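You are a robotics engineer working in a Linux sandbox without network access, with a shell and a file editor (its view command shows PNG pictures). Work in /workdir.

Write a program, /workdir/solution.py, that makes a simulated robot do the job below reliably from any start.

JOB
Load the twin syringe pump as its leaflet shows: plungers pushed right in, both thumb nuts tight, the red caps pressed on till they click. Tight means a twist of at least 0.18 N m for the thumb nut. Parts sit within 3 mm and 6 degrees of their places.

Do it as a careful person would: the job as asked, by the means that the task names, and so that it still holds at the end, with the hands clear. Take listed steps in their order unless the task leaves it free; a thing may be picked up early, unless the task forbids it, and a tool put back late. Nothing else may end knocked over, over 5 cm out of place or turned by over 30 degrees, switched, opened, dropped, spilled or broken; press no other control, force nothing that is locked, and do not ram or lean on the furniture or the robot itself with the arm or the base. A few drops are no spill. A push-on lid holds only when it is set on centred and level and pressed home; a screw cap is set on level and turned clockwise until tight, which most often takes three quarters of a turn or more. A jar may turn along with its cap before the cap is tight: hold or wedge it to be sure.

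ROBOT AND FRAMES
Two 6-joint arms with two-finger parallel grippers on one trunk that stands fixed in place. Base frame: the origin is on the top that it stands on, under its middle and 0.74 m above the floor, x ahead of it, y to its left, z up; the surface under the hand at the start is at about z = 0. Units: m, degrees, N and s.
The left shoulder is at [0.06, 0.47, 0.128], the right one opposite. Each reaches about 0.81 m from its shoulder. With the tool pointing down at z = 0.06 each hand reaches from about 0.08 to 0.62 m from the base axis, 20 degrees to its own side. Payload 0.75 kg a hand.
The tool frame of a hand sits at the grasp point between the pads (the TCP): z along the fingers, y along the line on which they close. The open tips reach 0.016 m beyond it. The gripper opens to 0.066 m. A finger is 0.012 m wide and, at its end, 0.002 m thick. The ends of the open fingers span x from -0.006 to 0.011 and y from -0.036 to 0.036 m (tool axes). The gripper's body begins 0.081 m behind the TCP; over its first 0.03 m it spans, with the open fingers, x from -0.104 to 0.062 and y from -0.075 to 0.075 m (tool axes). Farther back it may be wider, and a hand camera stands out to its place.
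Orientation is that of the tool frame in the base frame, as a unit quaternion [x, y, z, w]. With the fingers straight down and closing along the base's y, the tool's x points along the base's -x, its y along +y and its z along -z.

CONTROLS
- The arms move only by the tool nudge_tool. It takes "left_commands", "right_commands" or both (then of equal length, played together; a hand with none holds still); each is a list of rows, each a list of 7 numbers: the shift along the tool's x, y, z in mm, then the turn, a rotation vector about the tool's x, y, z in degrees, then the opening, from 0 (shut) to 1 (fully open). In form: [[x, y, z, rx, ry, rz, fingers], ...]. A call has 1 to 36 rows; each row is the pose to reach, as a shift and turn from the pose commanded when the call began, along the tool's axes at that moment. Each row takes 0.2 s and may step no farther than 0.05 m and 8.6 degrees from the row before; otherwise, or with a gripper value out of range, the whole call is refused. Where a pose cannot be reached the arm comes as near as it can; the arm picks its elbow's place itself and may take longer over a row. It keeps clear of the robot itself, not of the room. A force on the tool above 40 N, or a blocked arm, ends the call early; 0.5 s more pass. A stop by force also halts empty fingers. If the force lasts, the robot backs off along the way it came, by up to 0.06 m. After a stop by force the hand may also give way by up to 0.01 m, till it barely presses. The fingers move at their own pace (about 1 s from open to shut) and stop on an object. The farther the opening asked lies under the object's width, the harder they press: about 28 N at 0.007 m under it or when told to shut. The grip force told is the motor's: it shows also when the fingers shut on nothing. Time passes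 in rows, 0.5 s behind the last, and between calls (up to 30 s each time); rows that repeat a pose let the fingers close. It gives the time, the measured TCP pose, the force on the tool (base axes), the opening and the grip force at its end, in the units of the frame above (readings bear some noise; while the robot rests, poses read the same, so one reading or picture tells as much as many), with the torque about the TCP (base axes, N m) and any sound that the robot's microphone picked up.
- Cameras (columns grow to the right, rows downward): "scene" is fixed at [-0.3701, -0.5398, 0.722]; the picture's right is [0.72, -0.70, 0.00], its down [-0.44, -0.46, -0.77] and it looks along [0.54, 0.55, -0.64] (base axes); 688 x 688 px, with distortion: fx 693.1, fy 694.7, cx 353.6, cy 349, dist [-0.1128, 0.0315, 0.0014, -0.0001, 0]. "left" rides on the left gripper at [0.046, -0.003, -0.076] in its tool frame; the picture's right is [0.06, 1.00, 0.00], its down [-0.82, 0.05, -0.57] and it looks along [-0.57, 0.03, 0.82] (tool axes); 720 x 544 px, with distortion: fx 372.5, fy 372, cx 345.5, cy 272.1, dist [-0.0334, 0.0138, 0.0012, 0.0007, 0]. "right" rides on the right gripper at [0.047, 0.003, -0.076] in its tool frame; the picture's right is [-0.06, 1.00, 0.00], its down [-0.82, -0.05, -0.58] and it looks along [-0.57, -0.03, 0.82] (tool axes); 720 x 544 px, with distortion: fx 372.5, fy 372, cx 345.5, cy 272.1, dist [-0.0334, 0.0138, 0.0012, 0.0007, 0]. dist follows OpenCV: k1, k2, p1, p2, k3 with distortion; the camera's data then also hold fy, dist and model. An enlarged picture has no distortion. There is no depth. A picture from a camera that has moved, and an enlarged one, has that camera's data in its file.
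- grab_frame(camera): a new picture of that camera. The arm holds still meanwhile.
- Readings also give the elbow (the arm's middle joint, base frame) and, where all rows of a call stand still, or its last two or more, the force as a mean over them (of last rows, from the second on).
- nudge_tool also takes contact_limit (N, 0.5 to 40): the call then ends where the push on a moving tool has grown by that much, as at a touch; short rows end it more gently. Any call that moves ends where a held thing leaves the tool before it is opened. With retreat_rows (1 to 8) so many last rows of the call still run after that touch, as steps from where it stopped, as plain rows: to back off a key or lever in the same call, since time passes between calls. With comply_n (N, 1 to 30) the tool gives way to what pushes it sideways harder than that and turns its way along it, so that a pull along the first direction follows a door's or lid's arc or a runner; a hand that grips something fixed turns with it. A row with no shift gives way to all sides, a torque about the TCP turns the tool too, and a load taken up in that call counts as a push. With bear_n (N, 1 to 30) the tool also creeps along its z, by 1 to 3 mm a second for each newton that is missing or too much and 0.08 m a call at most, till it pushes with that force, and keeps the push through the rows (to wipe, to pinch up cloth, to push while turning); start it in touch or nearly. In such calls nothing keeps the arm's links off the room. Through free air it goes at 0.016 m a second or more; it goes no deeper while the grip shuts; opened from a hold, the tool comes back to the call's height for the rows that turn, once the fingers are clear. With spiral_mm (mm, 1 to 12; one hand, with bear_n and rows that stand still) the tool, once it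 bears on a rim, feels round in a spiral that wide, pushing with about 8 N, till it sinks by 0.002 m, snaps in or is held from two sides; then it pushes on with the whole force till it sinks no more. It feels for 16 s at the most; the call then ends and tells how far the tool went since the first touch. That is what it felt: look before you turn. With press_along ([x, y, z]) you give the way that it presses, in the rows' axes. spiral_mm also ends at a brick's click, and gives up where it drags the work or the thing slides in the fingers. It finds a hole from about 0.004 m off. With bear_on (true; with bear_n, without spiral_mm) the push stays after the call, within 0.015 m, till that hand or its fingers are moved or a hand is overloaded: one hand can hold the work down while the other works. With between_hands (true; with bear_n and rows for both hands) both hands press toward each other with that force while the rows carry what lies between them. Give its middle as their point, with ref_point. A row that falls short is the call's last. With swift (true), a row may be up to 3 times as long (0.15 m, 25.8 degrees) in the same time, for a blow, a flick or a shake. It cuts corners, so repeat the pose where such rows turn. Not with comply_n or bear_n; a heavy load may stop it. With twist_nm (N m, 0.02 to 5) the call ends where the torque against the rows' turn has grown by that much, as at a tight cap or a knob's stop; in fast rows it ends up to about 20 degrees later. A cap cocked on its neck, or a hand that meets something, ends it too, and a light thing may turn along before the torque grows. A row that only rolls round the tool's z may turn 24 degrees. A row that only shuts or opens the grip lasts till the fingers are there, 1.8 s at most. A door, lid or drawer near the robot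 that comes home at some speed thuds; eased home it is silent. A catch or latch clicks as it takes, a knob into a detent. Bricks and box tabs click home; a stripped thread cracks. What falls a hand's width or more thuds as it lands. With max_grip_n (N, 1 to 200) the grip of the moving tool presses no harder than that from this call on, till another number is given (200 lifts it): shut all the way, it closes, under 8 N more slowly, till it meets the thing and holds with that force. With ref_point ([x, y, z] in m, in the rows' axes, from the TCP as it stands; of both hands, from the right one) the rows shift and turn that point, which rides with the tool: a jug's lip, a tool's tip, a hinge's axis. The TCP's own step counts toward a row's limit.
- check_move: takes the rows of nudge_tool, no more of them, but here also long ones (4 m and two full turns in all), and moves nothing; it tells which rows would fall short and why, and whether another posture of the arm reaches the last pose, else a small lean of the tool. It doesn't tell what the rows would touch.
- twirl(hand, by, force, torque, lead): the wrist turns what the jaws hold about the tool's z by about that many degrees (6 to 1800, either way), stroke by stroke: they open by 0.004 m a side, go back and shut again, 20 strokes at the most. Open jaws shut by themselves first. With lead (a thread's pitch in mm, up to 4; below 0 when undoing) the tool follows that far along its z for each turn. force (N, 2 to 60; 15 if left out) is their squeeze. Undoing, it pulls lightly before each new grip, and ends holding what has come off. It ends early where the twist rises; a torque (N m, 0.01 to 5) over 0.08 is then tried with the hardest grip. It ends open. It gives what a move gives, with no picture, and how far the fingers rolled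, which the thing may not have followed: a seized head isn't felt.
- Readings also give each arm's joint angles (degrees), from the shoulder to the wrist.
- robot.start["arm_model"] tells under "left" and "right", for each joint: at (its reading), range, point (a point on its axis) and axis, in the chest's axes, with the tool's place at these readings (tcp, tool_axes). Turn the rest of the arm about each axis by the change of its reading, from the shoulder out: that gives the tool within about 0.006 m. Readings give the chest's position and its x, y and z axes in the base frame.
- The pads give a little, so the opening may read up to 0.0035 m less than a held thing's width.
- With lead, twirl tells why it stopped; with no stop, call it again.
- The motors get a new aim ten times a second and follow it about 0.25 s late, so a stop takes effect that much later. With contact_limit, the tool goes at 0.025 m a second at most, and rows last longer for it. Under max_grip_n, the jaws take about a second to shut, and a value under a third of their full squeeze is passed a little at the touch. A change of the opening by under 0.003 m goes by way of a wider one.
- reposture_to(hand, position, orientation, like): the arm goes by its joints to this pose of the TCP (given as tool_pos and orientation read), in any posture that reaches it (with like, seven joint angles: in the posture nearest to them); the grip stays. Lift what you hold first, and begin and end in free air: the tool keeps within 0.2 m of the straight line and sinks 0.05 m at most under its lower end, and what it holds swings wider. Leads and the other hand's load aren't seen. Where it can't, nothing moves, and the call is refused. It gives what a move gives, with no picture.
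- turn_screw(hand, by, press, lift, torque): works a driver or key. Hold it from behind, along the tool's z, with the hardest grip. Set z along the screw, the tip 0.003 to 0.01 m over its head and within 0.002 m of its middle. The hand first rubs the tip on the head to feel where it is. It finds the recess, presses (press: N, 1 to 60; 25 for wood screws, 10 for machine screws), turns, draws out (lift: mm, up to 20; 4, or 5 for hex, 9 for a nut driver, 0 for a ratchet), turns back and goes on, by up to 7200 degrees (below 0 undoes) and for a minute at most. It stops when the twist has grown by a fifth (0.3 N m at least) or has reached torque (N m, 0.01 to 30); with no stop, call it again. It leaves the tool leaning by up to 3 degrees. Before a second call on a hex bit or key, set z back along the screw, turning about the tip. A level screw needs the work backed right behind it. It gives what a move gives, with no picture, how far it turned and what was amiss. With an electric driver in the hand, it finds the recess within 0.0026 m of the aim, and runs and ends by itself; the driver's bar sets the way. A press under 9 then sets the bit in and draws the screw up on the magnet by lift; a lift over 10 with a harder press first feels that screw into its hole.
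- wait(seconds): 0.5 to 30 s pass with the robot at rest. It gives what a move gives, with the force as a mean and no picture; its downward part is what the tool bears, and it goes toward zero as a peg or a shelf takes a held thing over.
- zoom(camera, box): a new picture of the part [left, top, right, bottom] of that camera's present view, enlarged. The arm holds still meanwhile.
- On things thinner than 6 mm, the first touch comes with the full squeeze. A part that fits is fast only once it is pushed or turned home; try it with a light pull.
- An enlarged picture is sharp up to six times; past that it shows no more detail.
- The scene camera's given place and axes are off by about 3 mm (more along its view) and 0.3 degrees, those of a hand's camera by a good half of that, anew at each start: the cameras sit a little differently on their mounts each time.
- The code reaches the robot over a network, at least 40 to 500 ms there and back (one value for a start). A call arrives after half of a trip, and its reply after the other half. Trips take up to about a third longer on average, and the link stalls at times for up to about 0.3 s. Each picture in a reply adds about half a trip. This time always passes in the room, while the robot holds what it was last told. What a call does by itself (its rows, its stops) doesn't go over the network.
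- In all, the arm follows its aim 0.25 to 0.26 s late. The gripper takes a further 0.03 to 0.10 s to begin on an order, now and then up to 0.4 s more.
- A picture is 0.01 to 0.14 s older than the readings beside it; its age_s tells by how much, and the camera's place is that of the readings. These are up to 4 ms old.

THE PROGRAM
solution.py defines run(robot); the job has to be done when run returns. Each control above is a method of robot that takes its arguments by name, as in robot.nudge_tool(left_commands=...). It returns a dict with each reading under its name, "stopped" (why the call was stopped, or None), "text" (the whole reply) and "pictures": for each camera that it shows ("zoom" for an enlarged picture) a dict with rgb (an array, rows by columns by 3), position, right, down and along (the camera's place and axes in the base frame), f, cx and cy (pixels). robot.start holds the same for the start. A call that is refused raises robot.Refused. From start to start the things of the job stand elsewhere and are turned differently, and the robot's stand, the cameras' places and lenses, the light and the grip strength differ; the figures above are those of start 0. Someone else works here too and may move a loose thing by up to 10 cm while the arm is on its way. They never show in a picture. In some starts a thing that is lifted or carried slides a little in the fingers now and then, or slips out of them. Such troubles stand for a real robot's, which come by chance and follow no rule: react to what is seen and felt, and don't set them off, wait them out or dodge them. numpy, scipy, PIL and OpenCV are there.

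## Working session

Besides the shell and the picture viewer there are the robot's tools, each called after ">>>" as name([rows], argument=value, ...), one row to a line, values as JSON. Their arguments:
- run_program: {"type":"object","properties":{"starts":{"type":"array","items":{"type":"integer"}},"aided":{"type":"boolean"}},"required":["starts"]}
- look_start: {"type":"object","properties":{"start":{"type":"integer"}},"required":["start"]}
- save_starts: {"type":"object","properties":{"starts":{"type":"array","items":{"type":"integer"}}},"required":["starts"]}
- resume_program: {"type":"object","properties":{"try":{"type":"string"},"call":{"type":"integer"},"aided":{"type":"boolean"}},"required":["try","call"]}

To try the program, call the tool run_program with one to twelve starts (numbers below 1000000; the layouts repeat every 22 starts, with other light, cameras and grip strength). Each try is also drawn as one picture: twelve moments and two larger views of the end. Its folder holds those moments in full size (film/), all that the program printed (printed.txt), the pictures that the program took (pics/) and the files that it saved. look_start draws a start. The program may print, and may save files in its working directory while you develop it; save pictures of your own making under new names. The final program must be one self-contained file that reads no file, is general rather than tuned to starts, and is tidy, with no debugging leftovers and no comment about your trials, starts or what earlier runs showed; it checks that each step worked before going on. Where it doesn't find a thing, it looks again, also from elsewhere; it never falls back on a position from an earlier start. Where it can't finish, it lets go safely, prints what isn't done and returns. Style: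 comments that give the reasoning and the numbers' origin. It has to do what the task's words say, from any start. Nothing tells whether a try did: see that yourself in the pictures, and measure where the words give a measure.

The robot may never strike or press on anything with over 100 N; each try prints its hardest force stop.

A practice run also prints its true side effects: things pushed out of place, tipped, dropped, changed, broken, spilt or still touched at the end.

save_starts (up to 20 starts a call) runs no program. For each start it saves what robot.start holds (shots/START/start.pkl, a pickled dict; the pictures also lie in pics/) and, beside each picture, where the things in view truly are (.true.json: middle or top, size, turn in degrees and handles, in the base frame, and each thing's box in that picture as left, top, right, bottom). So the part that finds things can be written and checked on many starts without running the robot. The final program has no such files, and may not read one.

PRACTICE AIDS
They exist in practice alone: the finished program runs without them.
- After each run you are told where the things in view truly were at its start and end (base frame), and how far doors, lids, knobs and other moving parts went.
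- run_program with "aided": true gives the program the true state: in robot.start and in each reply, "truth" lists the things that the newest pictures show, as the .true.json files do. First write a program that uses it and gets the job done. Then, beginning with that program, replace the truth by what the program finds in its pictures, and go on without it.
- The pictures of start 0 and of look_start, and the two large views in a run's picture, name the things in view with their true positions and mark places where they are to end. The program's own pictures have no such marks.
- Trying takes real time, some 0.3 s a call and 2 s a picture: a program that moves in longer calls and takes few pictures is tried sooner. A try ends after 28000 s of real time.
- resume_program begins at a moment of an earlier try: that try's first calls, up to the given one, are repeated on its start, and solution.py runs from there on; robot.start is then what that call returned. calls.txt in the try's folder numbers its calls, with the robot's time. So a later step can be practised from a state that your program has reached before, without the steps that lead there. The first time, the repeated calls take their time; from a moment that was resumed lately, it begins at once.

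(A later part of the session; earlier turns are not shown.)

```bash
cd /workdir && ls && wc -l src/* && cat build.sh
```

```text
build.sh
dev
pics
runs
shots
solution.py
src
start0
   161 src/10_geometry.py
   188 src/20_models.py
   288 src/30_vision.py
    86 src/35_belief.py
   292 src/40_arm.py
   161 src/45_world.py
   316 src/50_plan.py
   184 src/55_find.py
   247 src/60_task.py
   255 src/70_job.py
  2178 total
#!/bin/bash
# ./build.sh            -> final solution.py ;  ./build.sh x.py -> dev build with tail + experiment
cd /workdir
python - "$@" <<'PY'
import sys,glob
parts=[open(f).read().strip('\n') for f in sorted(glob.glob('src/[0-9]*.py'))]
if len(sys.argv)>1: parts+=[open('dev/tail.py').read()]+[open(f).read() for f in sys.argv[1:]]
s='\n\n\n'.join(parts)+'\n'; compile(s,'solution.py','exec'); open('solution.py','w').write(s)
PY
```

```bash
cd /workdir && cat src/10_geometry.py src/20_models.py
```

```text
import collections
import functools
import itertools
import re

import cv2
import numpy as np
from scipy.optimize import linprog
from scipy.spatial.transform import Rotation

MM = 0.001
X, Y, Z = np.eye(3)


# ----------------------------------------------------------------------------------------------
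# Geometry. Poses are 4 x 4 matrices; a twist is (shift in m, turn in rad) in a pose's own axes.
# ----------------------------------------------------------------------------------------------

def rot(axis, degrees):
    return cv2.Rodrigues(np.radians(degrees) * np.asarray(axis, float))[0]


def frame(R=np.eye(3), p=(0, 0, 0)):
    T = np.eye(4)
    T[:3, :3], T[:3, 3] = R, p
    return T


def shift(p):
    return frame(p=p)


def spin(axis, degrees):
    return frame(rot(axis, degrees))


def inv(T):
    return frame(T[:3, :3].T, -T[:3, :3].T @ T[:3, 3])


def apply(T, points):
    return np.asarray(points) @ np.swapaxes(T[..., :3, :3], -1, -2) + (T[:, None, :3, 3] if T.ndim > 2
                                                                      else T[:3, 3])


def skew(v):
    return np.cross(np.eye(3), np.asarray(v)[..., None, :])


def from_twist(twist):
    """The screw motion of a twist, or of each in an array of them."""
    turn = np.linalg.norm(twist[..., 3:], axis=-1)[..., None, None] + 1e-7
    K = skew(twist[..., 3:]) / turn
    T = np.tile(np.eye(4), twist.shape[:-1] + (1, 1))
    T[..., :3, :3] += np.sin(turn) * K + (1 - np.cos(turn)) * K @ K
    swept = np.eye(3) + (1 - np.cos(turn)) / turn * K + (1 - np.sin(turn) / turn) * K @ K
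    T[..., :3, 3:] = swept @ twist[..., :3, None]
    return T


def step_between(A, B):
    """Shift (m) and rotation vector (rad) from pose A to pose B, in A's axes."""
    D = inv(A) @ B
    return np.r_[D[:3, 3], Rotation.from_matrix(D[:3, :3]).as_rotvec()]


def between(A, B, share):
    step = step_between(A, B) * share
    return A @ frame(cv2.Rodrigues(step[3:])[0], step[:3])


def adjoint(T):
    """Carries a twist from the axes of T to the axes that T is given in."""
    R = T[:3, :3]
    return np.block([[R, skew(T[:3, 3]) @ R], [np.zeros((3, 3)), R]])


def apart(A, B):
    """Distance (m) and angle (degrees) between two poses."""
    step = step_between(A, B)
    return np.linalg.norm(step[:3]), np.degrees(np.linalg.norm(step[3:]))


def unit(v):
    return np.asarray(v) / (np.linalg.norm(v, axis=-1, keepdims=True) + 1e-12)


def angle(a, b):
    return np.degrees(np.arccos(np.clip(unit(a) @ unit(b), -1, 1)))


def turn_onto(a, b):
    """The smallest rotation that takes direction a to direction b."""
    return rot(unit(np.cross(a, b)), angle(a, b))


def heading(v):
    return np.degrees(np.arctan2(v[1], v[0]))


def spread(mm, degrees):
    """Covariance of a twist from standard deviations (one number, or one an axis)."""
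    return np.diag(np.r_[np.ones(3) * mm * MM, np.radians(np.ones(3) * degrees)] ** 2)


class Solid:
    """A convex piece of a model, lofted through rings (mm) with equally many corners."""

    def __init__(self, paint, *rings):
        self.paint = paint
        self.corners = np.concatenate(rings) * MM
        n, layers = len(rings[0]), len(rings)
        faces = [list(range(n)), list(range(n * (layers - 1), n * layers))]
        for k, i in itertools.product(range(layers - 1), range(n)):
            j = (i + 1) % n
            faces.append([k * n + i, k * n + j, k * n + n + j, k * n + n + i])
        self.middle = self.corners.mean(0)
        self.radius = np.linalg.norm(self.corners - self.middle, axis=1).max()
        normals, offsets, sides = [], [], {}
        for f, face in enumerate(faces):
            p = self.corners[face]
            normal = unit(np.cross(p - p[0], np.roll(p, -1, 0) - p[0]).sum(0) * 1e6)
            normal *= np.sign(normal @ (p.mean(0) - self.middle))
            normals.append(normal)
            offsets.append(normal @ p.mean(0))
            for edge in zip(face, face[1:] + face[:1]):
                sides.setdefault(tuple(sorted(edge)), []).append(f)
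        self.normals, self.offsets = np.array(normals), np.array(offsets)
        self.edges, self.sides = np.array(list(sides)), np.array(list(sides.values()))
        # Faces that meet at under 35 degrees stand for a smooth surface: no line shows there.
        a, b = self.normals[self.sides.T]
        self.sharp = (a * b).sum(1) < np.cos(np.radians(35))

    def pierce(self, origin, rays):
        """How far along each ray the solid begins (inf for a miss), and at which face."""
        slope = rays @ self.normals.T
        slope[np.abs(slope) < 1e-12] = 1e-12
        reach = (self.offsets - self.normals @ origin) / slope
        entering = np.where(slope < 0, reach, -np.inf)
        first, last = entering.max(1), np.where(slope > 0, reach, np.inf).min(1)
        return np.where((first < last) & (first > 0), first, np.inf), entering.argmax(1)

    def distance(self, points):
        """Distance from the solid (a lower bound near its edges); negative inside."""
        return (points @ self.normals.T - self.offsets).max(-1)


def rectangle(x0, x1, y0, y1, z):
    return np.array([[x0, y0, z], [x1, y0, z], [x1, y1, z], [x0, y1, z]], float)


def box(paint, x0, x1, y0, y1, z0, z1):
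    return Solid(paint, rectangle(x0, x1, y0, y1, z0), rectangle(x0, x1, y0, y1, z1))


def turned(paint, profile, axis='y', at=(0, 0), sides=32):
    """A body of revolution; profile lists (place along the axis, radius)."""
    a = np.arange(sides) * 2 * np.pi / sides
    order = [0, 2, 1] if axis == 'y' else [0, 1, 2]
    return Solid(paint, *[np.c_[at[0] + r * np.cos(a), at[1] + r * np.sin(a), np.full(sides, h)]
                          [:, order] for h, r in profile])
# ----------------------------------------------------------------------------------------------
# Models, in mm, measured on the things themselves with the hand cameras.
# ----------------------------------------------------------------------------------------------

# Colours (red, green, blue) in even light. Steel mirrors its surroundings and has none of its own.
PAINTS = {
    'mat': (.36, .46, .42), 'board': (.5, .51, .52), 'dark': (.2, .2, .2), 'knurled': (.27, .27, .27),
    'black': (.04, .04, .04), 'white': (.8, .79, .73), 'bright': (.72, .72, .72), 'seal': (.97, .97, .95), 'glass': (.54, .56, .55),
    'blue': (.17, .24, .42), 'red': (.76, .28, .25), 'orange': (.92, .57, .31),
    'green': (.28, .55, .4), 'steel': None, 'hole': None}


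class Shape:
    """A kind of thing: `solids` as the cameras see it, `bulk` as the hands must go round it.

    `rests` are the turns with which it can lie; they become poses on the plane z = 0.
    """

    wedges = ()

    def __init__(self, name, solids, bulk, rests=(np.eye(4),)):
        self.name, self.solids, self.bulk = name, solids, bulk
        self.corners = np.concatenate([solid.corners for solid in bulk])
        self.middle = (self.corners.min(0) + self.corners.max(0)) / 2
        self.rests = [self.lying(turn) for turn in rests]

    def lying(self, turn):
        return shift(-np.r_[apply(turn, self.middle)[:2], apply(turn, self.corners)[:, 2].min()]) @ turn


def notched(x0, x1, y0, y1, bottom, vertex, top, notches):
    """A dark rail with right-angled V notches."""
    wide = top - vertex
    feet = zip((x0, *notches), (*notches, x1))
    crests = zip((x0, *np.add(notches, wide)), (*np.subtract(notches, wide), x1))
    return [box('dark', x0, x1, y0, y1, bottom, vertex)] + [
        Solid('dark', rectangle(*foot, y0, y1, vertex), rectangle(*crest, y0, y1, top)) for foot, crest in zip(feet, crests)]


def pump_shape():
    """Origin in the middle of the case's bottom, on 7 mm feet; y points the way the nozzles do."""
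    def rounded(inset, z):
        turns = np.radians([quarter + a for quarter in (0, 90, 180, 270) for a in (0, 30, 60, 90)])
        centres = np.repeat([[1, 1], [-1, 1], [-1, -1], [1, -1]], 4, 0) * [57.5, 120]
        return np.c_[centres + (5 - inset) * np.c_[np.cos(turns), np.sin(turns)], np.full(16, z)]
    top = 45.4
    case = Solid('white', rounded(0, 0), *[rounded(4.9 * (1 - np.cos(a)), top - 4.9 * (1 - np.sin(a)))
                                           for a in np.radians([0, 30, 60, 90])])
    saddles = [piece for y in ((0, 22), (64.1, 74)) for piece in notched(-54, 54, *y, top, 61.6, 73.1, (-34, 34))]
    plate = Solid('steel', rectangle(-54, 54, -10.1, -6.1, top), rectangle(-54, 54, -10.1, -6.1, 64.5),
                  rectangle(-54, 54, -10.1, -7.5, 66.3))
    carriage = [box('dark', -53.8, 53.8, -81.9, -51.4, top, 58.7),
                box('dark', -45.8, 45.8, -108, -100.4, top, 58.6)]
    posts, studs = [], []
    for y, a, b, (foot, shoulder, head) in ((12, 10, 4, (73.1, 90.5, 92.3)),
                                            (-66.2, 4, 9, (58.7, 76.5, 79))):
        posts.append(Solid('steel', *[rectangle(-a + c, a - c, y - b + c, y + b - c, z)
                                      for c, z in ((0, foot), (0, shoulder), (1.5, head))]))
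        studs.append(turned('steel', [(head, 2.9), (104.5, 2.9), (105.5, 2)], 'z', (0, y), 16))
    rods = [turned('steel', [(-100.4, r), (-10.1, r)], 'y', (x, 51.8), 16)
            for x, r in ((-39, 2), (0, 4), (39, 2))]
    bulk = [box('white', -62.5, 62.5, -125, 125, -7, top), box('steel', -41, 41, -100, -11, top, 54),
            box('steel', -3, 3, 9, 15, 90, 108), box('steel', -3, 3, -69, -63, 79, 108), plate]
    return Shape('pump', [case, plate] + saddles + carriage + posts + studs + rods,
                 bulk + saddles + carriage + posts)


def board_shape():
    """The board on which barrels, plungers and caps are laid out, with its rails."""
    solids = [box('board', -109.6, 109.6, -159.7, 159.7, 0, 9.7)] + notched(-95, -20, -28, -12, 9.7, 19.9, 23.3, (-80, -35))
    for y in ((54, 62), (118, 126)):
        solids += notched(-100, -10, *y, 9.7, 15.6, 24.1, (-80, -30)) + notched(5, 95, *y, 9.7, 19.2, 25.1, (25, 75))
    return Shape('board', solids, solids)


def leaflet_shape():
    """An A3 sheet that leans back by 30 degrees over its foot; its drawings' green and orange mark it."""
    def slab(paint, y0, y1, low, high, front):
        return Solid(paint, *[rectangle(v / 2 + front, v / 2 + front + 1, y0, y1, v * .866) for v in (low, high)])
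    return Shape('leaflet', [slab('white', -210, 210, 0, 298, 0), slab('green', -143, -119, 13, 70, -.3),
                             slab('green', 65, 93, 45, 76, -.3), slab('orange', -99, -86, 12, 71, -.3)],
                 [Solid('white', rectangle(-12, 200, -222, 222, 0), rectangle(140, 160, -222, 222, 270))])


def pinch(point, depth, yaws, leans):
    """Tool poses that pinch at this point, the fingertips going `depth` past it.

    The pads' middle is 2 mm along the tool's x and their ends are 16 mm along its z. A lean turns
    the tool about the line on which it closes, which the pads allow on flat and round sides alike.
    """
    return np.array([shift(np.array(point) * MM) @ spin(Z, yaw) @ spin(Y, 180 - lean)
                     @ shift(np.array([-2, 0, depth - 16 - 5 * abs(np.sin(np.radians(lean)))]) * MM)
                     for yaw in yaws for lean in leans])


class Part(Shape):
    """A loose part. `twins` are the turns that leave it the same.

    `grips` lists (width, tool poses): the first of them can bring it to its seat, the others serve
    when it has fallen badly. It is laid down in its first rest or, where the hand cannot turn it
    that far, in one of `halfway`: from these it tips the right way, or is taken once more.
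    """

    def __init__(self, name, solids, bulk, rests, twins, grips, halfway=()):
        super().__init__(name, solids, bulk, rests)
        self.twins, self.lays = np.array(twins), self.rests[:1] + [self.lying(turn) for turn in halfway]
        self.axis = unit(step_between(*twins[:2])[3:]) if len(twins) > 4 else np.zeros(3)  # of a round part
        self.grips = np.concatenate([poses for _, poses in grips])
        self.widths = np.concatenate([np.full(len(poses), width * MM) for width, poses in grips])
        self.seating = len(grips[0][1])
        # Fallen into a gap it stays at any slant; a fit of the edges finds that from 11 degrees off.
        for pose in (self.lying(spin(X, slant)) for slant in np.arange(0, 360, 22.5)):
            if not any(self.alike(pose, other) for other in (*self.rests, *self.wedges)):
                self.wedges += (pose,)

    def flip(self, axis):
        return shift(self.middle) @ spin(axis, 180) @ shift(-self.middle)

    def alike(self, one, other, within=20):
        """Whether two poses have the same side up, to so many degrees."""
        return angle((one @ self.twins)[:, 2, :3], other[2, :3]).min() < within


def round_part(name, pieces, hole, tilts, grips, halfway=()):
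    """A part turned about y, its origin in the end that faces the pump's carriage."""
    solids = [turned(paint, profile) for paint, profile in pieces]
    solids += [turned('hole', [(-.02, hole), (0, hole)])] if hole else []
    bulk = [turned(paint, [profile[0], profile[-1]], sides=8) for paint, profile in pieces]
    return Part(name, solids, bulk, [spin(X, tilt) for tilt in tilts], [spin(Y, a) for a in range(0, 360, 10)],
                grips, halfway)


def flipped(axis, height):
    return shift(Z * height / 2 * MM) @ spin(axis, 180) @ shift(-Z * height / 2 * MM)


LEANS, ALL_ROUND, ACROSS, ALONG = range(-50, 51, 10), range(-180, 180, 15), (90, -90), (0, 180)
PUMP, BOARD, LEAFLET = FIXTURES = pump_shape(), board_shape(), leaflet_shape()
BARREL = round_part(  # held between the two saddles
    'barrel', [('blue', [(0, 14.8), (3.9, 14.8)]), ('glass', [(3.9, 9.5), (81.1, 9.5)]),
               ('blue', [(81.1, 9.4), (85.1, 9.4)]), ('blue', [(85.1, 4.9), (91.4, 4.9)]),
               ('steel', [(91.4, 2), (98.5, 2)])],
    9.4, (-3.8,), [(19, pinch((0, y, 0), depth, ACROSS, LEANS)) for y, depth in ((48, 9), (20, 5), (48, 3), (74, 4))])
PLUNGER = round_part(  # held on the 40 mm that stay out, its tip in the camera's view
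    'plunger', [('blue', [(0, 10.8), (4.8, 10.8)]), ('bright', [(4.8, 6.8), (113.4, 6.8)]),
                ('seal', [(113.4, 7.1), (123.8, 7.1), (125, 6)])],
    0, (-1.8,), [(13.5, pinch((0, 20, 0), 9, (90,), LEANS[4:]))]
    + [(13.5, pinch((0, y, 0), 4, ACROSS, LEANS)) for y in (20, 48, 76, 104)])
CAP = round_part(  # its rail is 6 mm under its axis
    'cap', [('red', [(0, 6), (.5, 6.52), (21.5, 6.52), (22, 6)])],
    4.3, (0, 90, -90), [(13, pinch((0, 13, 0), 3.5, ACROSS, LEANS)), (22, pinch((0, 11, 0), 2.5, ALONG, (0,)))]
    + [(13, pinch((0, y, 0), 2.5, ACROSS, ALL_ROUND[6:19])) for y in (6, 16)],
    [spin(X, 40), spin(X, -40)])  # it falls flat from up to 60 degrees
BAR = Part(
    'clamp bar', [box('orange', -47.9, 47.9, -7.9, 7.9, 0, 8.2), box('hole', -10.6, 10.6, -4.7, 4.7, -.02, 8.22)],
    [box('orange', x, x + 24, -8, 8, 0, 8.2) for x in range(-48, 48, 24)],
    [np.eye(4), spin(X, 90)], [np.eye(4), spin(Z, 180), flipped(X, 8.2), flipped(Y, 8.2)],
    [(16, pinch((x, 0, 4), 2.5, ALONG, LEANS)) for x in (0, 22, 41)]
    + [(8.2, spin(X, 90) @ pinch((x, 4.1, 0), 1, ALONG, LEANS)) for x in (18, 41)],
    [spin(X, 50), spin(X, -50)])  # it falls flat from up to 63 degrees
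YOKE = Part(
    'yoke', [box('green', -52, 52, -13.9, 14.8, 0, 34.6), box('green', -52, 52, 14.8, 29.9, 29.1, 34.6),
             box('black', -4.7, 4.7, -9.7, 9.7, -.02, 34.62)]
    + [box('green', *x, 24.6, 29.9, 0, 29.1) for x in ((-52, -43.4), (-24.7, 24.7), (43.4, 52))],
    [box('green', x, x + 26, -14, 30, 0, 34.6) for x in range(-52, 52, 26)],
    [np.eye(4), spin(X, 180), spin(X, 90), spin(X, -90), spin(Y, 90), spin(Y, -90)], [np.eye(4)],
    [(44, pinch((0, 8, 19), 4, ALONG, LEANS))] + [(44, pinch((x, 8, 17), 4, ALONG, ALL_ROUND)) for x in (-45, -18, 18, 45)]
    + [(34.6, spin(X, 90) @ pinch((x, 17.3, -4), 4, ALONG, ALL_ROUND)) for x in (-45, -18, 18, 45)]
    + [(47.3, side @ pinch((x, 0, 34.6), 7, ACROSS, LEANS[3:8]))  # one finger in the slot, one on an end
       for x in (-28.35, 28.35) for side in (np.eye(4), flipped(Y, 34.6))],
    [spin(Y, 90), spin(Y, -90)])  # standing on an end, it can be taken across either pair of sides
NUT = Part(  # held on the wrist's axis
    'thumb nut', [turned('knurled', [(4, 12.7), (14, 12.7)], 'z'), turned('dark', [(0, 6.5), (4, 6.5)], 'z'),
                  turned('black', [(-.02, 3.3), (14.02, 3.3)], 'z', sides=16)],
    [turned('dark', [(0, 13), (14, 13)], 'z', sides=8)],
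    [np.eye(4), spin(X, 90), spin(X, 180)], [spin(Z, a) for a in range(0, 360, 15)],
    [(26, pinch((0, 0, 7), 4, (0,), (0,)) @ shift(2 * MM * X)), (26, pinch((0, 0, 9), 3, (0,), ALL_ROUND))],
    [spin(X, 45), spin(X, 100)])  # it falls flat from up to 70 degrees


def finger_solids(opening):
    """The two fingers in the tool's frame; the first of each three is its pointed end."""
    h = opening / MM / 2 - 0.15
    sections = [rectangle(-2, 8, h, h + 1.6, 16), rectangle(-15.7, 15.8, h + 3.8, h + 17.2, -22),
                rectangle(-30, 22, h + 7.8, h + 34, -62), rectangle(-10, 22, h + 10, h + 40, -38),
                rectangle(-30, 25, h + 8, h + 40, -64)]
    return [Solid('black', sections[a] * [1, side, 1], sections[b] * [1, side, 1])
            for side in (1, -1) for a, b in ((0, 1), (1, 2), (3, 4))]
```

```bash
cd /workdir && cat src/30_vision.py src/35_belief.py
```

```text
# ----------------------------------------------------------------------------------------------
# Vision: the models' edges are projected into a picture and pulled onto the edges found there.
# ----------------------------------------------------------------------------------------------

# Brightness and two colour differences. Shading changes brightness most, so colour counts more.
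CHANNELS = np.array([[.33, .33, .33], [1.5, -1.5, 0], [-.75, -.75, 1.5]], np.float32)
COLOURS = np.array([CHANNELS @ (rgb or (0, 0, 0)) for rgb in PAINTS.values()])
PLAIN = np.array([rgb is not None for rgb in PAINTS.values()])
PAINT_INDEX = {paint: i for i, paint in enumerate(PAINTS)}


class Picture:
    """An enlarged picture: these have no distortion, so a pinhole camera describes them."""

    def __init__(self, shot):
        self.rgb = np.asarray(shot['rgb'])
        self.f, self.centre = float(shot['f']), np.array([shot['cx'], shot['cy']], float)
        axes = np.array([shot['right'], shot['down'], shot['along']], float).T
        self.given = frame(Rotation.from_matrix(axes).as_matrix(), shot['position'])
        self.size = np.array(self.rgb.shape[1::-1])
        # Scaled so that the picture's bright parts are about as bright as the paints' table has it.
        exposure = 0.75 / max(np.percentile(self.rgb[::8, ::8], 90), 40)
        self.channels = self.rgb.astype(np.float32) @ CHANNELS.T * np.float32(exposure)
        self.hidden = np.zeros(self.rgb.shape[:2], np.uint8)

    def project(self, points):
        return points[..., :2] / np.maximum(points[..., 2:], 1e-3) * self.f + self.centre

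    def rays(self, pixels):
        return np.c_[(pixels - self.centre) / self.f, np.ones(len(pixels))]

    def silhouette(self, solids, pose):
        mask = np.zeros(self.rgb.shape[:2], np.uint8)
        for solid in solids:
            points = apply(pose, solid.corners)
            if points[:, 2].min() > 0.002:
                hull = cv2.convexHull(np.clip(self.project(points), -3e4, 3e4).astype(np.int32))
                cv2.fillConvexPoly(mask, hull, 1)
        return mask

    def hide(self, solids, pose, margin):
        grown = cv2.dilate(self.silhouette(solids, pose), np.ones((2 * margin + 1,) * 2, np.uint8))
        self.hidden |= grown

    def shows(self, pixels, margin=4):
        inside = np.all((pixels > margin) & (pixels < self.size - 1 - margin), -1)
        u = np.clip(pixels, 0, self.size - 1).astype(int)
        return inside & (self.hidden[u[..., 1], u[..., 0]] == 0)

    def takes_in(self, shape, pose):
        """Whether any of a shape at this pose (camera's frame) may lie in the picture."""
        points = apply(pose, shape.corners)
        pixels = self.project(points[points[:, 2] > 0.01])
        return len(pixels) > 0 and np.all((pixels.max(0) > 0) & (pixels.min(0) < self.size))

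    def slopes(self, blur):
        """Steps of the channels along columns and rows, on a grid half the blur (px) wide."""
        cell = blur / 2
        small = cv2.resize(self.channels, None, fx=1 / cell, fy=1 / cell,
                           interpolation=cv2.INTER_AREA)
        small = cv2.GaussianBlur(small, (0, 0), 1.2)
        steps = np.dstack([cv2.Sobel(small, cv2.CV_32F, 1, 0), cv2.Sobel(small, cv2.CV_32F, 0, 1)])
        hidden = cv2.resize(self.hidden, small.shape[1::-1], interpolation=cv2.INTER_NEAREST)
        steps[cv2.dilate(hidden, np.ones((3, 3), np.uint8)) > 0] = 0
        steps[[0, -1]] = steps[:, [0, -1]] = 0
        return steps / 2, cell


def cast(picture, placed, pixels):
    """Depth, paint and surface normal of what the models put at these pixels."""
    depth = np.full(len(pixels), np.inf)
    paint, normal = np.full(len(pixels), PAINT_INDEX['mat']), np.zeros((len(pixels), 3))
    rays = picture.rays(pixels)
    for solids, pose in placed:
        R, origin = pose[:3, :3], inv(pose)[:3, 3]
        for solid in solids:
            outline = picture.project(apply(pose, solid.corners))
            near = np.flatnonzero(np.all((pixels >= outline.min(0)) & (pixels <= outline.max(0)), 1))
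            if len(near):
                reach, face = solid.pierce(origin, rays[near] @ R)
                nearer = reach < depth[near]
                hit = near[nearer]
                depth[hit], paint[hit] = reach[nearer], PAINT_INDEX[solid.paint]
                normal[hit] = solid.normals[face[nearer]] @ R.T
    return depth, paint, normal


def edge_points(picture, solids, pose, gap, reach):
    """Points about gap px apart on a model's outlines and creases, with their directions."""
    eye = inv(pose)[:3, 3]
    ends = []
    for solid in solids:
        facing = (solid.normals @ eye > solid.offsets)[solid.sides].sum(1)
        ends.append(solid.corners[solid.edges[(facing == 1) | (facing == 2) & solid.sharp]])
    ends = np.concatenate(ends)
    ends = ends[apply(pose, ends)[:, :, 2].min(1) > 0.01]
    a, b = picture.project(apply(pose, ends)).transpose(1, 0, 2)
    length = np.linalg.norm(b - a, axis=1)
    run = np.r_[0, np.cumsum(np.minimum(length, 2000))]
    marks = np.arange(gap / 2, run[-1], gap)
    edge = np.searchsorted(run, marks) - 1
    along = ends[edge, 1] - ends[edge, 0]
    points = ends[edge, 0] + along * ((marks - run[edge]) / np.diff(run)[edge])[:, None]
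    pixels = picture.project(apply(pose, points))
    keep = np.all((pixels > -reach) & (pixels < picture.size + reach), 1)
    return points[keep], unit(b - a)[edge[keep]] @ [[0, 1], [-1, 0]]


class Edges:
    """Visible edge points of the chosen models, each with the change of colour expected across."""

    def __init__(self, picture, placed, chosen, gap=7.0, reach=0):
        found = [edge_points(picture, *placed[i], gap, reach) for i in chosen]
        body = np.concatenate([np.full(len(p), i) for i, (p, _) in zip(chosen, found)])
        points, across = (np.concatenate(a) for a in zip(*found))
        seen = np.concatenate([apply(placed[i][1], p) for i, (p, _) in zip(chosen, found)])
        u = picture.project(seen)
        depth, paint, normal = cast(picture, placed, np.r_[u, u - 2 * across, u + 2 * across])
        _, before, after = paint.reshape(3, -1)
        bend = (normal[len(u):2 * len(u)] * normal[2 * len(u):]).sum(1)
        change = COLOURS[after] - COLOURS[before]
        signed = PLAIN[before] & PLAIN[after] & (np.linalg.norm(change, axis=1) > 0.12)
        keep = (depth[:len(u)] > seen[:, 2] - 0.4 * MM) & ((before != after) | (bend < 0.85))
        if not reach:
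            keep &= picture.shows(u)
        self.body, self.points, self.across = body[keep], points[keep], across[keep]
        self.change, self.signed = unit(change[keep]), signed[keep]
        # Creases and shiny steel may show or not, as the light has it: they count less.
        self.weight = np.where(self.signed, 1.0, 0.3)
        # A knurl's teeth stand 0.45 mm to either side of its model's outline.
        knurl, hole = ((before == PAINT_INDEX[p]) | (after == PAINT_INDEX[p]) for p in ('knurled', 'black'))
        self.ripple = ((knurl & ~hole) * 0.45 * MM * picture.f / seen[:, 2])[keep]

    def peaks(self, picture, pixels, reach):
        """The three clearest edges across each point: their offsets (px) and strengths (0 to 1)."""
        steps = np.arange(-reach - 2, reach + 3)
        along = self.across @ [[0, 1], [-1, 0]]
        profile = 0
        for side in (-1.5, 0, 1.5):
            u = (pixels + side * along)[:, None] + steps[:, None] * self.across[:, None]
            profile = profile + cv2.remap(picture.channels, u.astype(np.float32), None,
                                          cv2.INTER_LINEAR, borderMode=cv2.BORDER_REPLICATE) / 3
        step = profile[:, 2:] - profile[:, :-2]
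        step = np.where(self.signed[:, None], np.einsum('nkc,nc->nk', step, self.change),
                        np.linalg.norm(step * [1, .5, .5], axis=2))
        a, b, c = step[:, :-2], step[:, 1:-1], step[:, 2:]
        offset = steps[2:-2] + 0.5 * (a - c) / np.minimum(a - 2 * b + c, -1e-9)
        height = np.where((b > a) & (b >= c) & (b > 0), b, 0)
        best = np.argsort(-height, 1)[:, :3]
        offset, height = (np.take_along_axis(v, best, 1) for v in (offset, height))
        # Grain and texture grow with brightness; a weak peak beside a strong one is its echo.
        faint = 0.012 + 0.055 * profile[:, reach - 1:reach + 6, 0].mean(1, keepdims=True)
        strength = height ** 2 / (height ** 2 + faint ** 2) * np.sqrt(height / (height[:, :1] + 1e-9))
        return np.where(height > 0, offset, 0), strength


class Fit:
    """Corrects the poses of the models in a picture, held by what was known before.

    `things` lists (solids, pose in the camera's frame). The unknowns z are scaled to be standard
    normal beforehand, and moves[i] @ z is the twist that corrects thing i.
    """

    def __init__(self, picture, things, moves):
        self.picture, self.things, self.moves = picture, things, moves
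        self.identity = np.eye(moves.shape[2])
        self.z, self.covariance = np.zeros(moves.shape[2]), self.identity
        self.support, self.count = np.zeros(len(things)), np.zeros(len(things))

    def placed(self):
        corrections = from_twist(self.moves @ self.z)
        return [(solids, pose @ T) for (solids, pose), T in zip(self.things, corrections)]

    def linearise(self, edges):
        """The edge points' pixels, and how these move with the unknowns."""
        seen, moves = np.zeros((len(edges.body), 3)), np.zeros((len(edges.body), 3, len(self.z)))
        for i, (_, pose) in enumerate(self.placed()):
            mine = edges.body == i
            points = edges.points[mine]
            seen[mine] = apply(pose, points)
            moves[mine] = pose[:3, :3] @ (self.moves[i, :3] - skew(points) @ self.moves[i, 3:])
        depth = np.maximum(seen[:, 2], 1e-3)[:, None, None]
        flow = (moves[:, :2] - seen[:, :2, None] / depth * moves[:, 2:]) * self.picture.f / depth
        return self.picture.project(seen), flow

    def pixels(self, edges, pick, tries):
        """Where the picked edge points fall for each of many values of the unknowns."""
        seen = np.zeros((len(tries), len(pick), 3), np.float32)
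        for i in np.unique(edges.body[pick]):
            mine = edges.body[pick] == i
            poses = self.things[i][1] @ from_twist(tries @ self.moves[i].T)
            seen[:, mine] = apply(poses, edges.points[pick[mine]])
        return self.picture.project(seen)

    def search(self, chosen, guesses):
        """Values of the unknowns that put the edges on like edges, tried from blurred to sharp."""
        rng = np.random.default_rng(0)
        edges = Edges(self.picture, self.placed(), chosen, 6.0, reach=80)
        if len(edges.body) < 8:
            return []
        # A small thing gets more than its share of the points.
        share = edges.weight / np.sqrt(np.bincount(edges.body)[edges.body])
        pick = rng.choice(len(share), min(len(share), 260), False, share / share.sum())
        across, signed, weight = edges.across[pick], edges.signed[pick], edges.weight[pick]
        change = np.where(signed[:, None], edges.change[pick], X)
        wanted = np.c_[change * across[:, :1], change * across[:, 1:]].astype(np.float32)
        flow = self.linearise(edges)[1][pick]
        motion = np.einsum('nak,nal->kl', flow, flow) / len(pick)
        blur = float(np.clip(np.sqrt(np.trace(motion)) / 4, 3, 14))
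        kept, doubt = self.z[None], self.identity * 1.5
        while True:
            noise = rng.standard_normal((len(kept), 1800 // len(kept), len(self.z)))
            noise[:, 0] = 0
            tries = (kept[:, None] + noise @ np.linalg.cholesky(doubt).T).reshape(-1, len(self.z))
            slopes, cell = self.picture.slopes(blur)
            u = (self.pixels(edges, pick, tries) + 0.5) / cell
            u = np.clip(u, 0, np.array(slopes.shape[1::-1]) - 1).astype(int)
            step = np.einsum('hnc,nc->hn', slopes[u[..., 1], u[..., 0]], wanted)
            step = np.where(signed, step, np.abs(step))
            score = (step / (np.abs(step) + 0.15)) @ weight / weight.sum() - 0.002 * (tries ** 2).sum(1)
            last = blur <= 3
            tries, kept = tries[np.argsort(-score)[:400]], []
            while len(tries) and len(kept) < (guesses if last else 15):
                kept.append(tries[0])
                away = tries - tries[0]
                tries = tries[((away @ motion) * away).sum(1) > (7 if last else blur) ** 2]
            if last:
                return kept
            kept = np.array(kept)
            doubt = np.linalg.inv(self.identity + motion / (0.55 * blur) ** 2)
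            blur = max(blur / 1.6, 3)

    def refine(self, chosen, reaches=(16, 10, 4)):
        """Robust least squares on the distances across the edges; gives the share of them met.

        Parallel edges lie close together on these things, and some mix of them always fits. So
        each round starts from several places and keeps the one that meets the most edges.
        """
        rng = np.random.default_rng(0)
        self.support, self.count = np.zeros(len(self.things)), np.zeros(len(self.things))
        for reach in reaches:
            edges = Edges(self.picture, self.placed(), chosen)
            if len(edges.body) < 8:
                return 0.0
            pixels, flow = self.linearise(edges)
            slope = np.einsum('nak,na->nk', flow, edges.across)
            offsets, strength = edges.peaks(self.picture, pixels, reach)
            doubt = np.linalg.inv(self.identity + slope.T @ slope / len(slope) / (reach / 5) ** 2)
            steps = rng.standard_normal((16 if reach > 6 else 1, len(self.z)))
            steps = steps @ np.linalg.cholesky(doubt).T
            steps[0] = 0

            def belief(width):
                misses = offsets - (steps @ slope.T)[..., None]
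                return strength * np.exp(-0.5 * misses ** 2 / (width ** 2 + edges.ripple[:, None] ** 2))
            for width in np.geomspace(max(reach / 3, 2), 1.0, 7):
                beliefs = belief(width)
                aim = offsets[np.arange(len(offsets)), beliefs.argmax(2)]
                # Neighbouring points share their errors, so each counts as if 1.5 px off.
                weighted = slope.T * (beliefs.max(2) * edges.weight / (1.5 ** 2 + edges.ripple ** 2))[:, None]
                normal = weighted @ slope + self.identity
                steps = np.linalg.solve(normal, weighted @ aim[..., None] - self.z[:, None])[..., 0]
            met, ends = belief(1.5).max(2) * edges.weight, self.z + steps
            merit = met.sum(1) - 0.3 * (ends ** 2).sum(1)
            best = merit.argmax()
            self.z, self.covariance = ends[best], np.linalg.inv(normal[best])
        self.count = np.bincount(edges.body, edges.weight, len(self.things))
        self.support = np.bincount(edges.body, met[best], len(self.things)) / (self.count + 1e-9)
        return merit[best] / (edges.weight.sum() + 10)

    def net(self, i):
        """The edge points of a thing that are met, less those missed: some are missed for poor light."""
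        return self.count[i] * (self.support[i] - 0.7 * (1 - self.support[i]))

    def solve(self, chosen, good=0.72, guesses=4):
        """Refines from where the things were expected, then from a search's guesses till good."""
        def guessed():
            yield self.z
            self.z = np.zeros(len(self.z))
            yield from self.search(chosen, guesses)
        results = []
        for guess in guessed():
            self.z = guess
            results.append((self.refine(chosen), self.z, self.covariance, self.support, self.count))
            if results[-1][0] > good and self.support[self.count > 10].min(initial=1) > 0.6:
                break
        score, self.z, self.covariance, self.support, self.count = max(results, key=lambda r: r[0])
        return score
# ----------------------------------------------------------------------------------------------
# Belief: one Kalman filter holds the errors of both arms, of the cameras and of every pose.
# The arms truly lie degrees from their readings, so only what a picture shows of two things
# together is exact; the filter's covariance carries that from one picture to the next move.
# ----------------------------------------------------------------------------------------------

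class Belief:
    def __init__(self):
        self.covariance, self.members = np.zeros((0, 0)), []

    def enrol(self, member, size):
        self.members.append(member)
        self.covariance = np.pad(self.covariance, (0, size))
        return slice(len(self.covariance) - size, len(self.covariance))

    def reset(self, slot, doubt):
        self.covariance[slot] = self.covariance[:, slot] = 0
        self.covariance[slot, slot] = doubt

    def gain(self, slopes):
        """How the state follows the standard normal unknowns that span these functions of it."""
        variances, axes = np.linalg.eigh(slopes @ self.covariance @ slopes.T)
        open_ = variances > 1e-10
        return self.covariance @ slopes.T @ axes[:, open_] / np.sqrt(variances[open_])

    def correct(self, change):
        for member in self.members:
            member.correct(change[member.slot])

    def narrow(self, gain, remaining):
        self.covariance -= gain @ (np.eye(len(remaining)) - remaining) @ gain.T

    def observe(self, slope, surprise, noise):
        """Takes in one number that is `surprise` more than the state predicts."""
        shared = self.covariance @ slope
        gain = shared / (slope @ shared + noise ** 2)
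        self.correct(gain * surprise)
        self.covariance -= np.outer(gain, shared)


class Body:
    """An uncertain pose, in the base frame or in that of a parent: a hand, or the pump."""

    def __init__(self, belief, name, shape=None):
        self.belief, self.name, self.shape = belief, name, shape
        self.slot = belief.enrol(self, 6)
        self.local = self.parent = None

    @property
    def found(self):
        return self.local is not None and (self.parent is None or self.parent.found)

    def put(self, pose, doubt, parent=None):
        """Starts anew from this pose in the base frame; the doubt is in its own axes."""
        self.local, self.parent = inv(parent.pose()) @ pose if parent else pose, parent
        self.belief.reset(self.slot, doubt)

    def lose(self):
        self.local = self.parent = None

    def loosen(self, doubt):
        self.belief.covariance[self.slot, self.slot] += doubt

    def pose(self):
        return self.parent.pose() @ self.local if self.parent else self.local

    def middle(self):
        return apply(self.pose(), self.shape.middle)

    def slope(self):
        """The twist of this pose for each unit of the filter's state."""
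        slope = np.zeros((6, len(self.belief.covariance)))
        if self.parent:
            slope += adjoint(inv(self.local)) @ self.parent.slope()
        slope[:, self.slot] += np.eye(6)
        return slope

    def correct(self, change):
        if self.local is not None:
            self.local = self.local @ from_twist(change)


def lying(pose, slide, turn, rock=0.5):
    """The doubt of a pose that may slide (mm) and turn (degrees) on what bears it."""
    own = adjoint(frame(pose[:3, :3].T))
    return own @ spread([slide, slide, rock], [rock, rock, turn]) @ own.T
```

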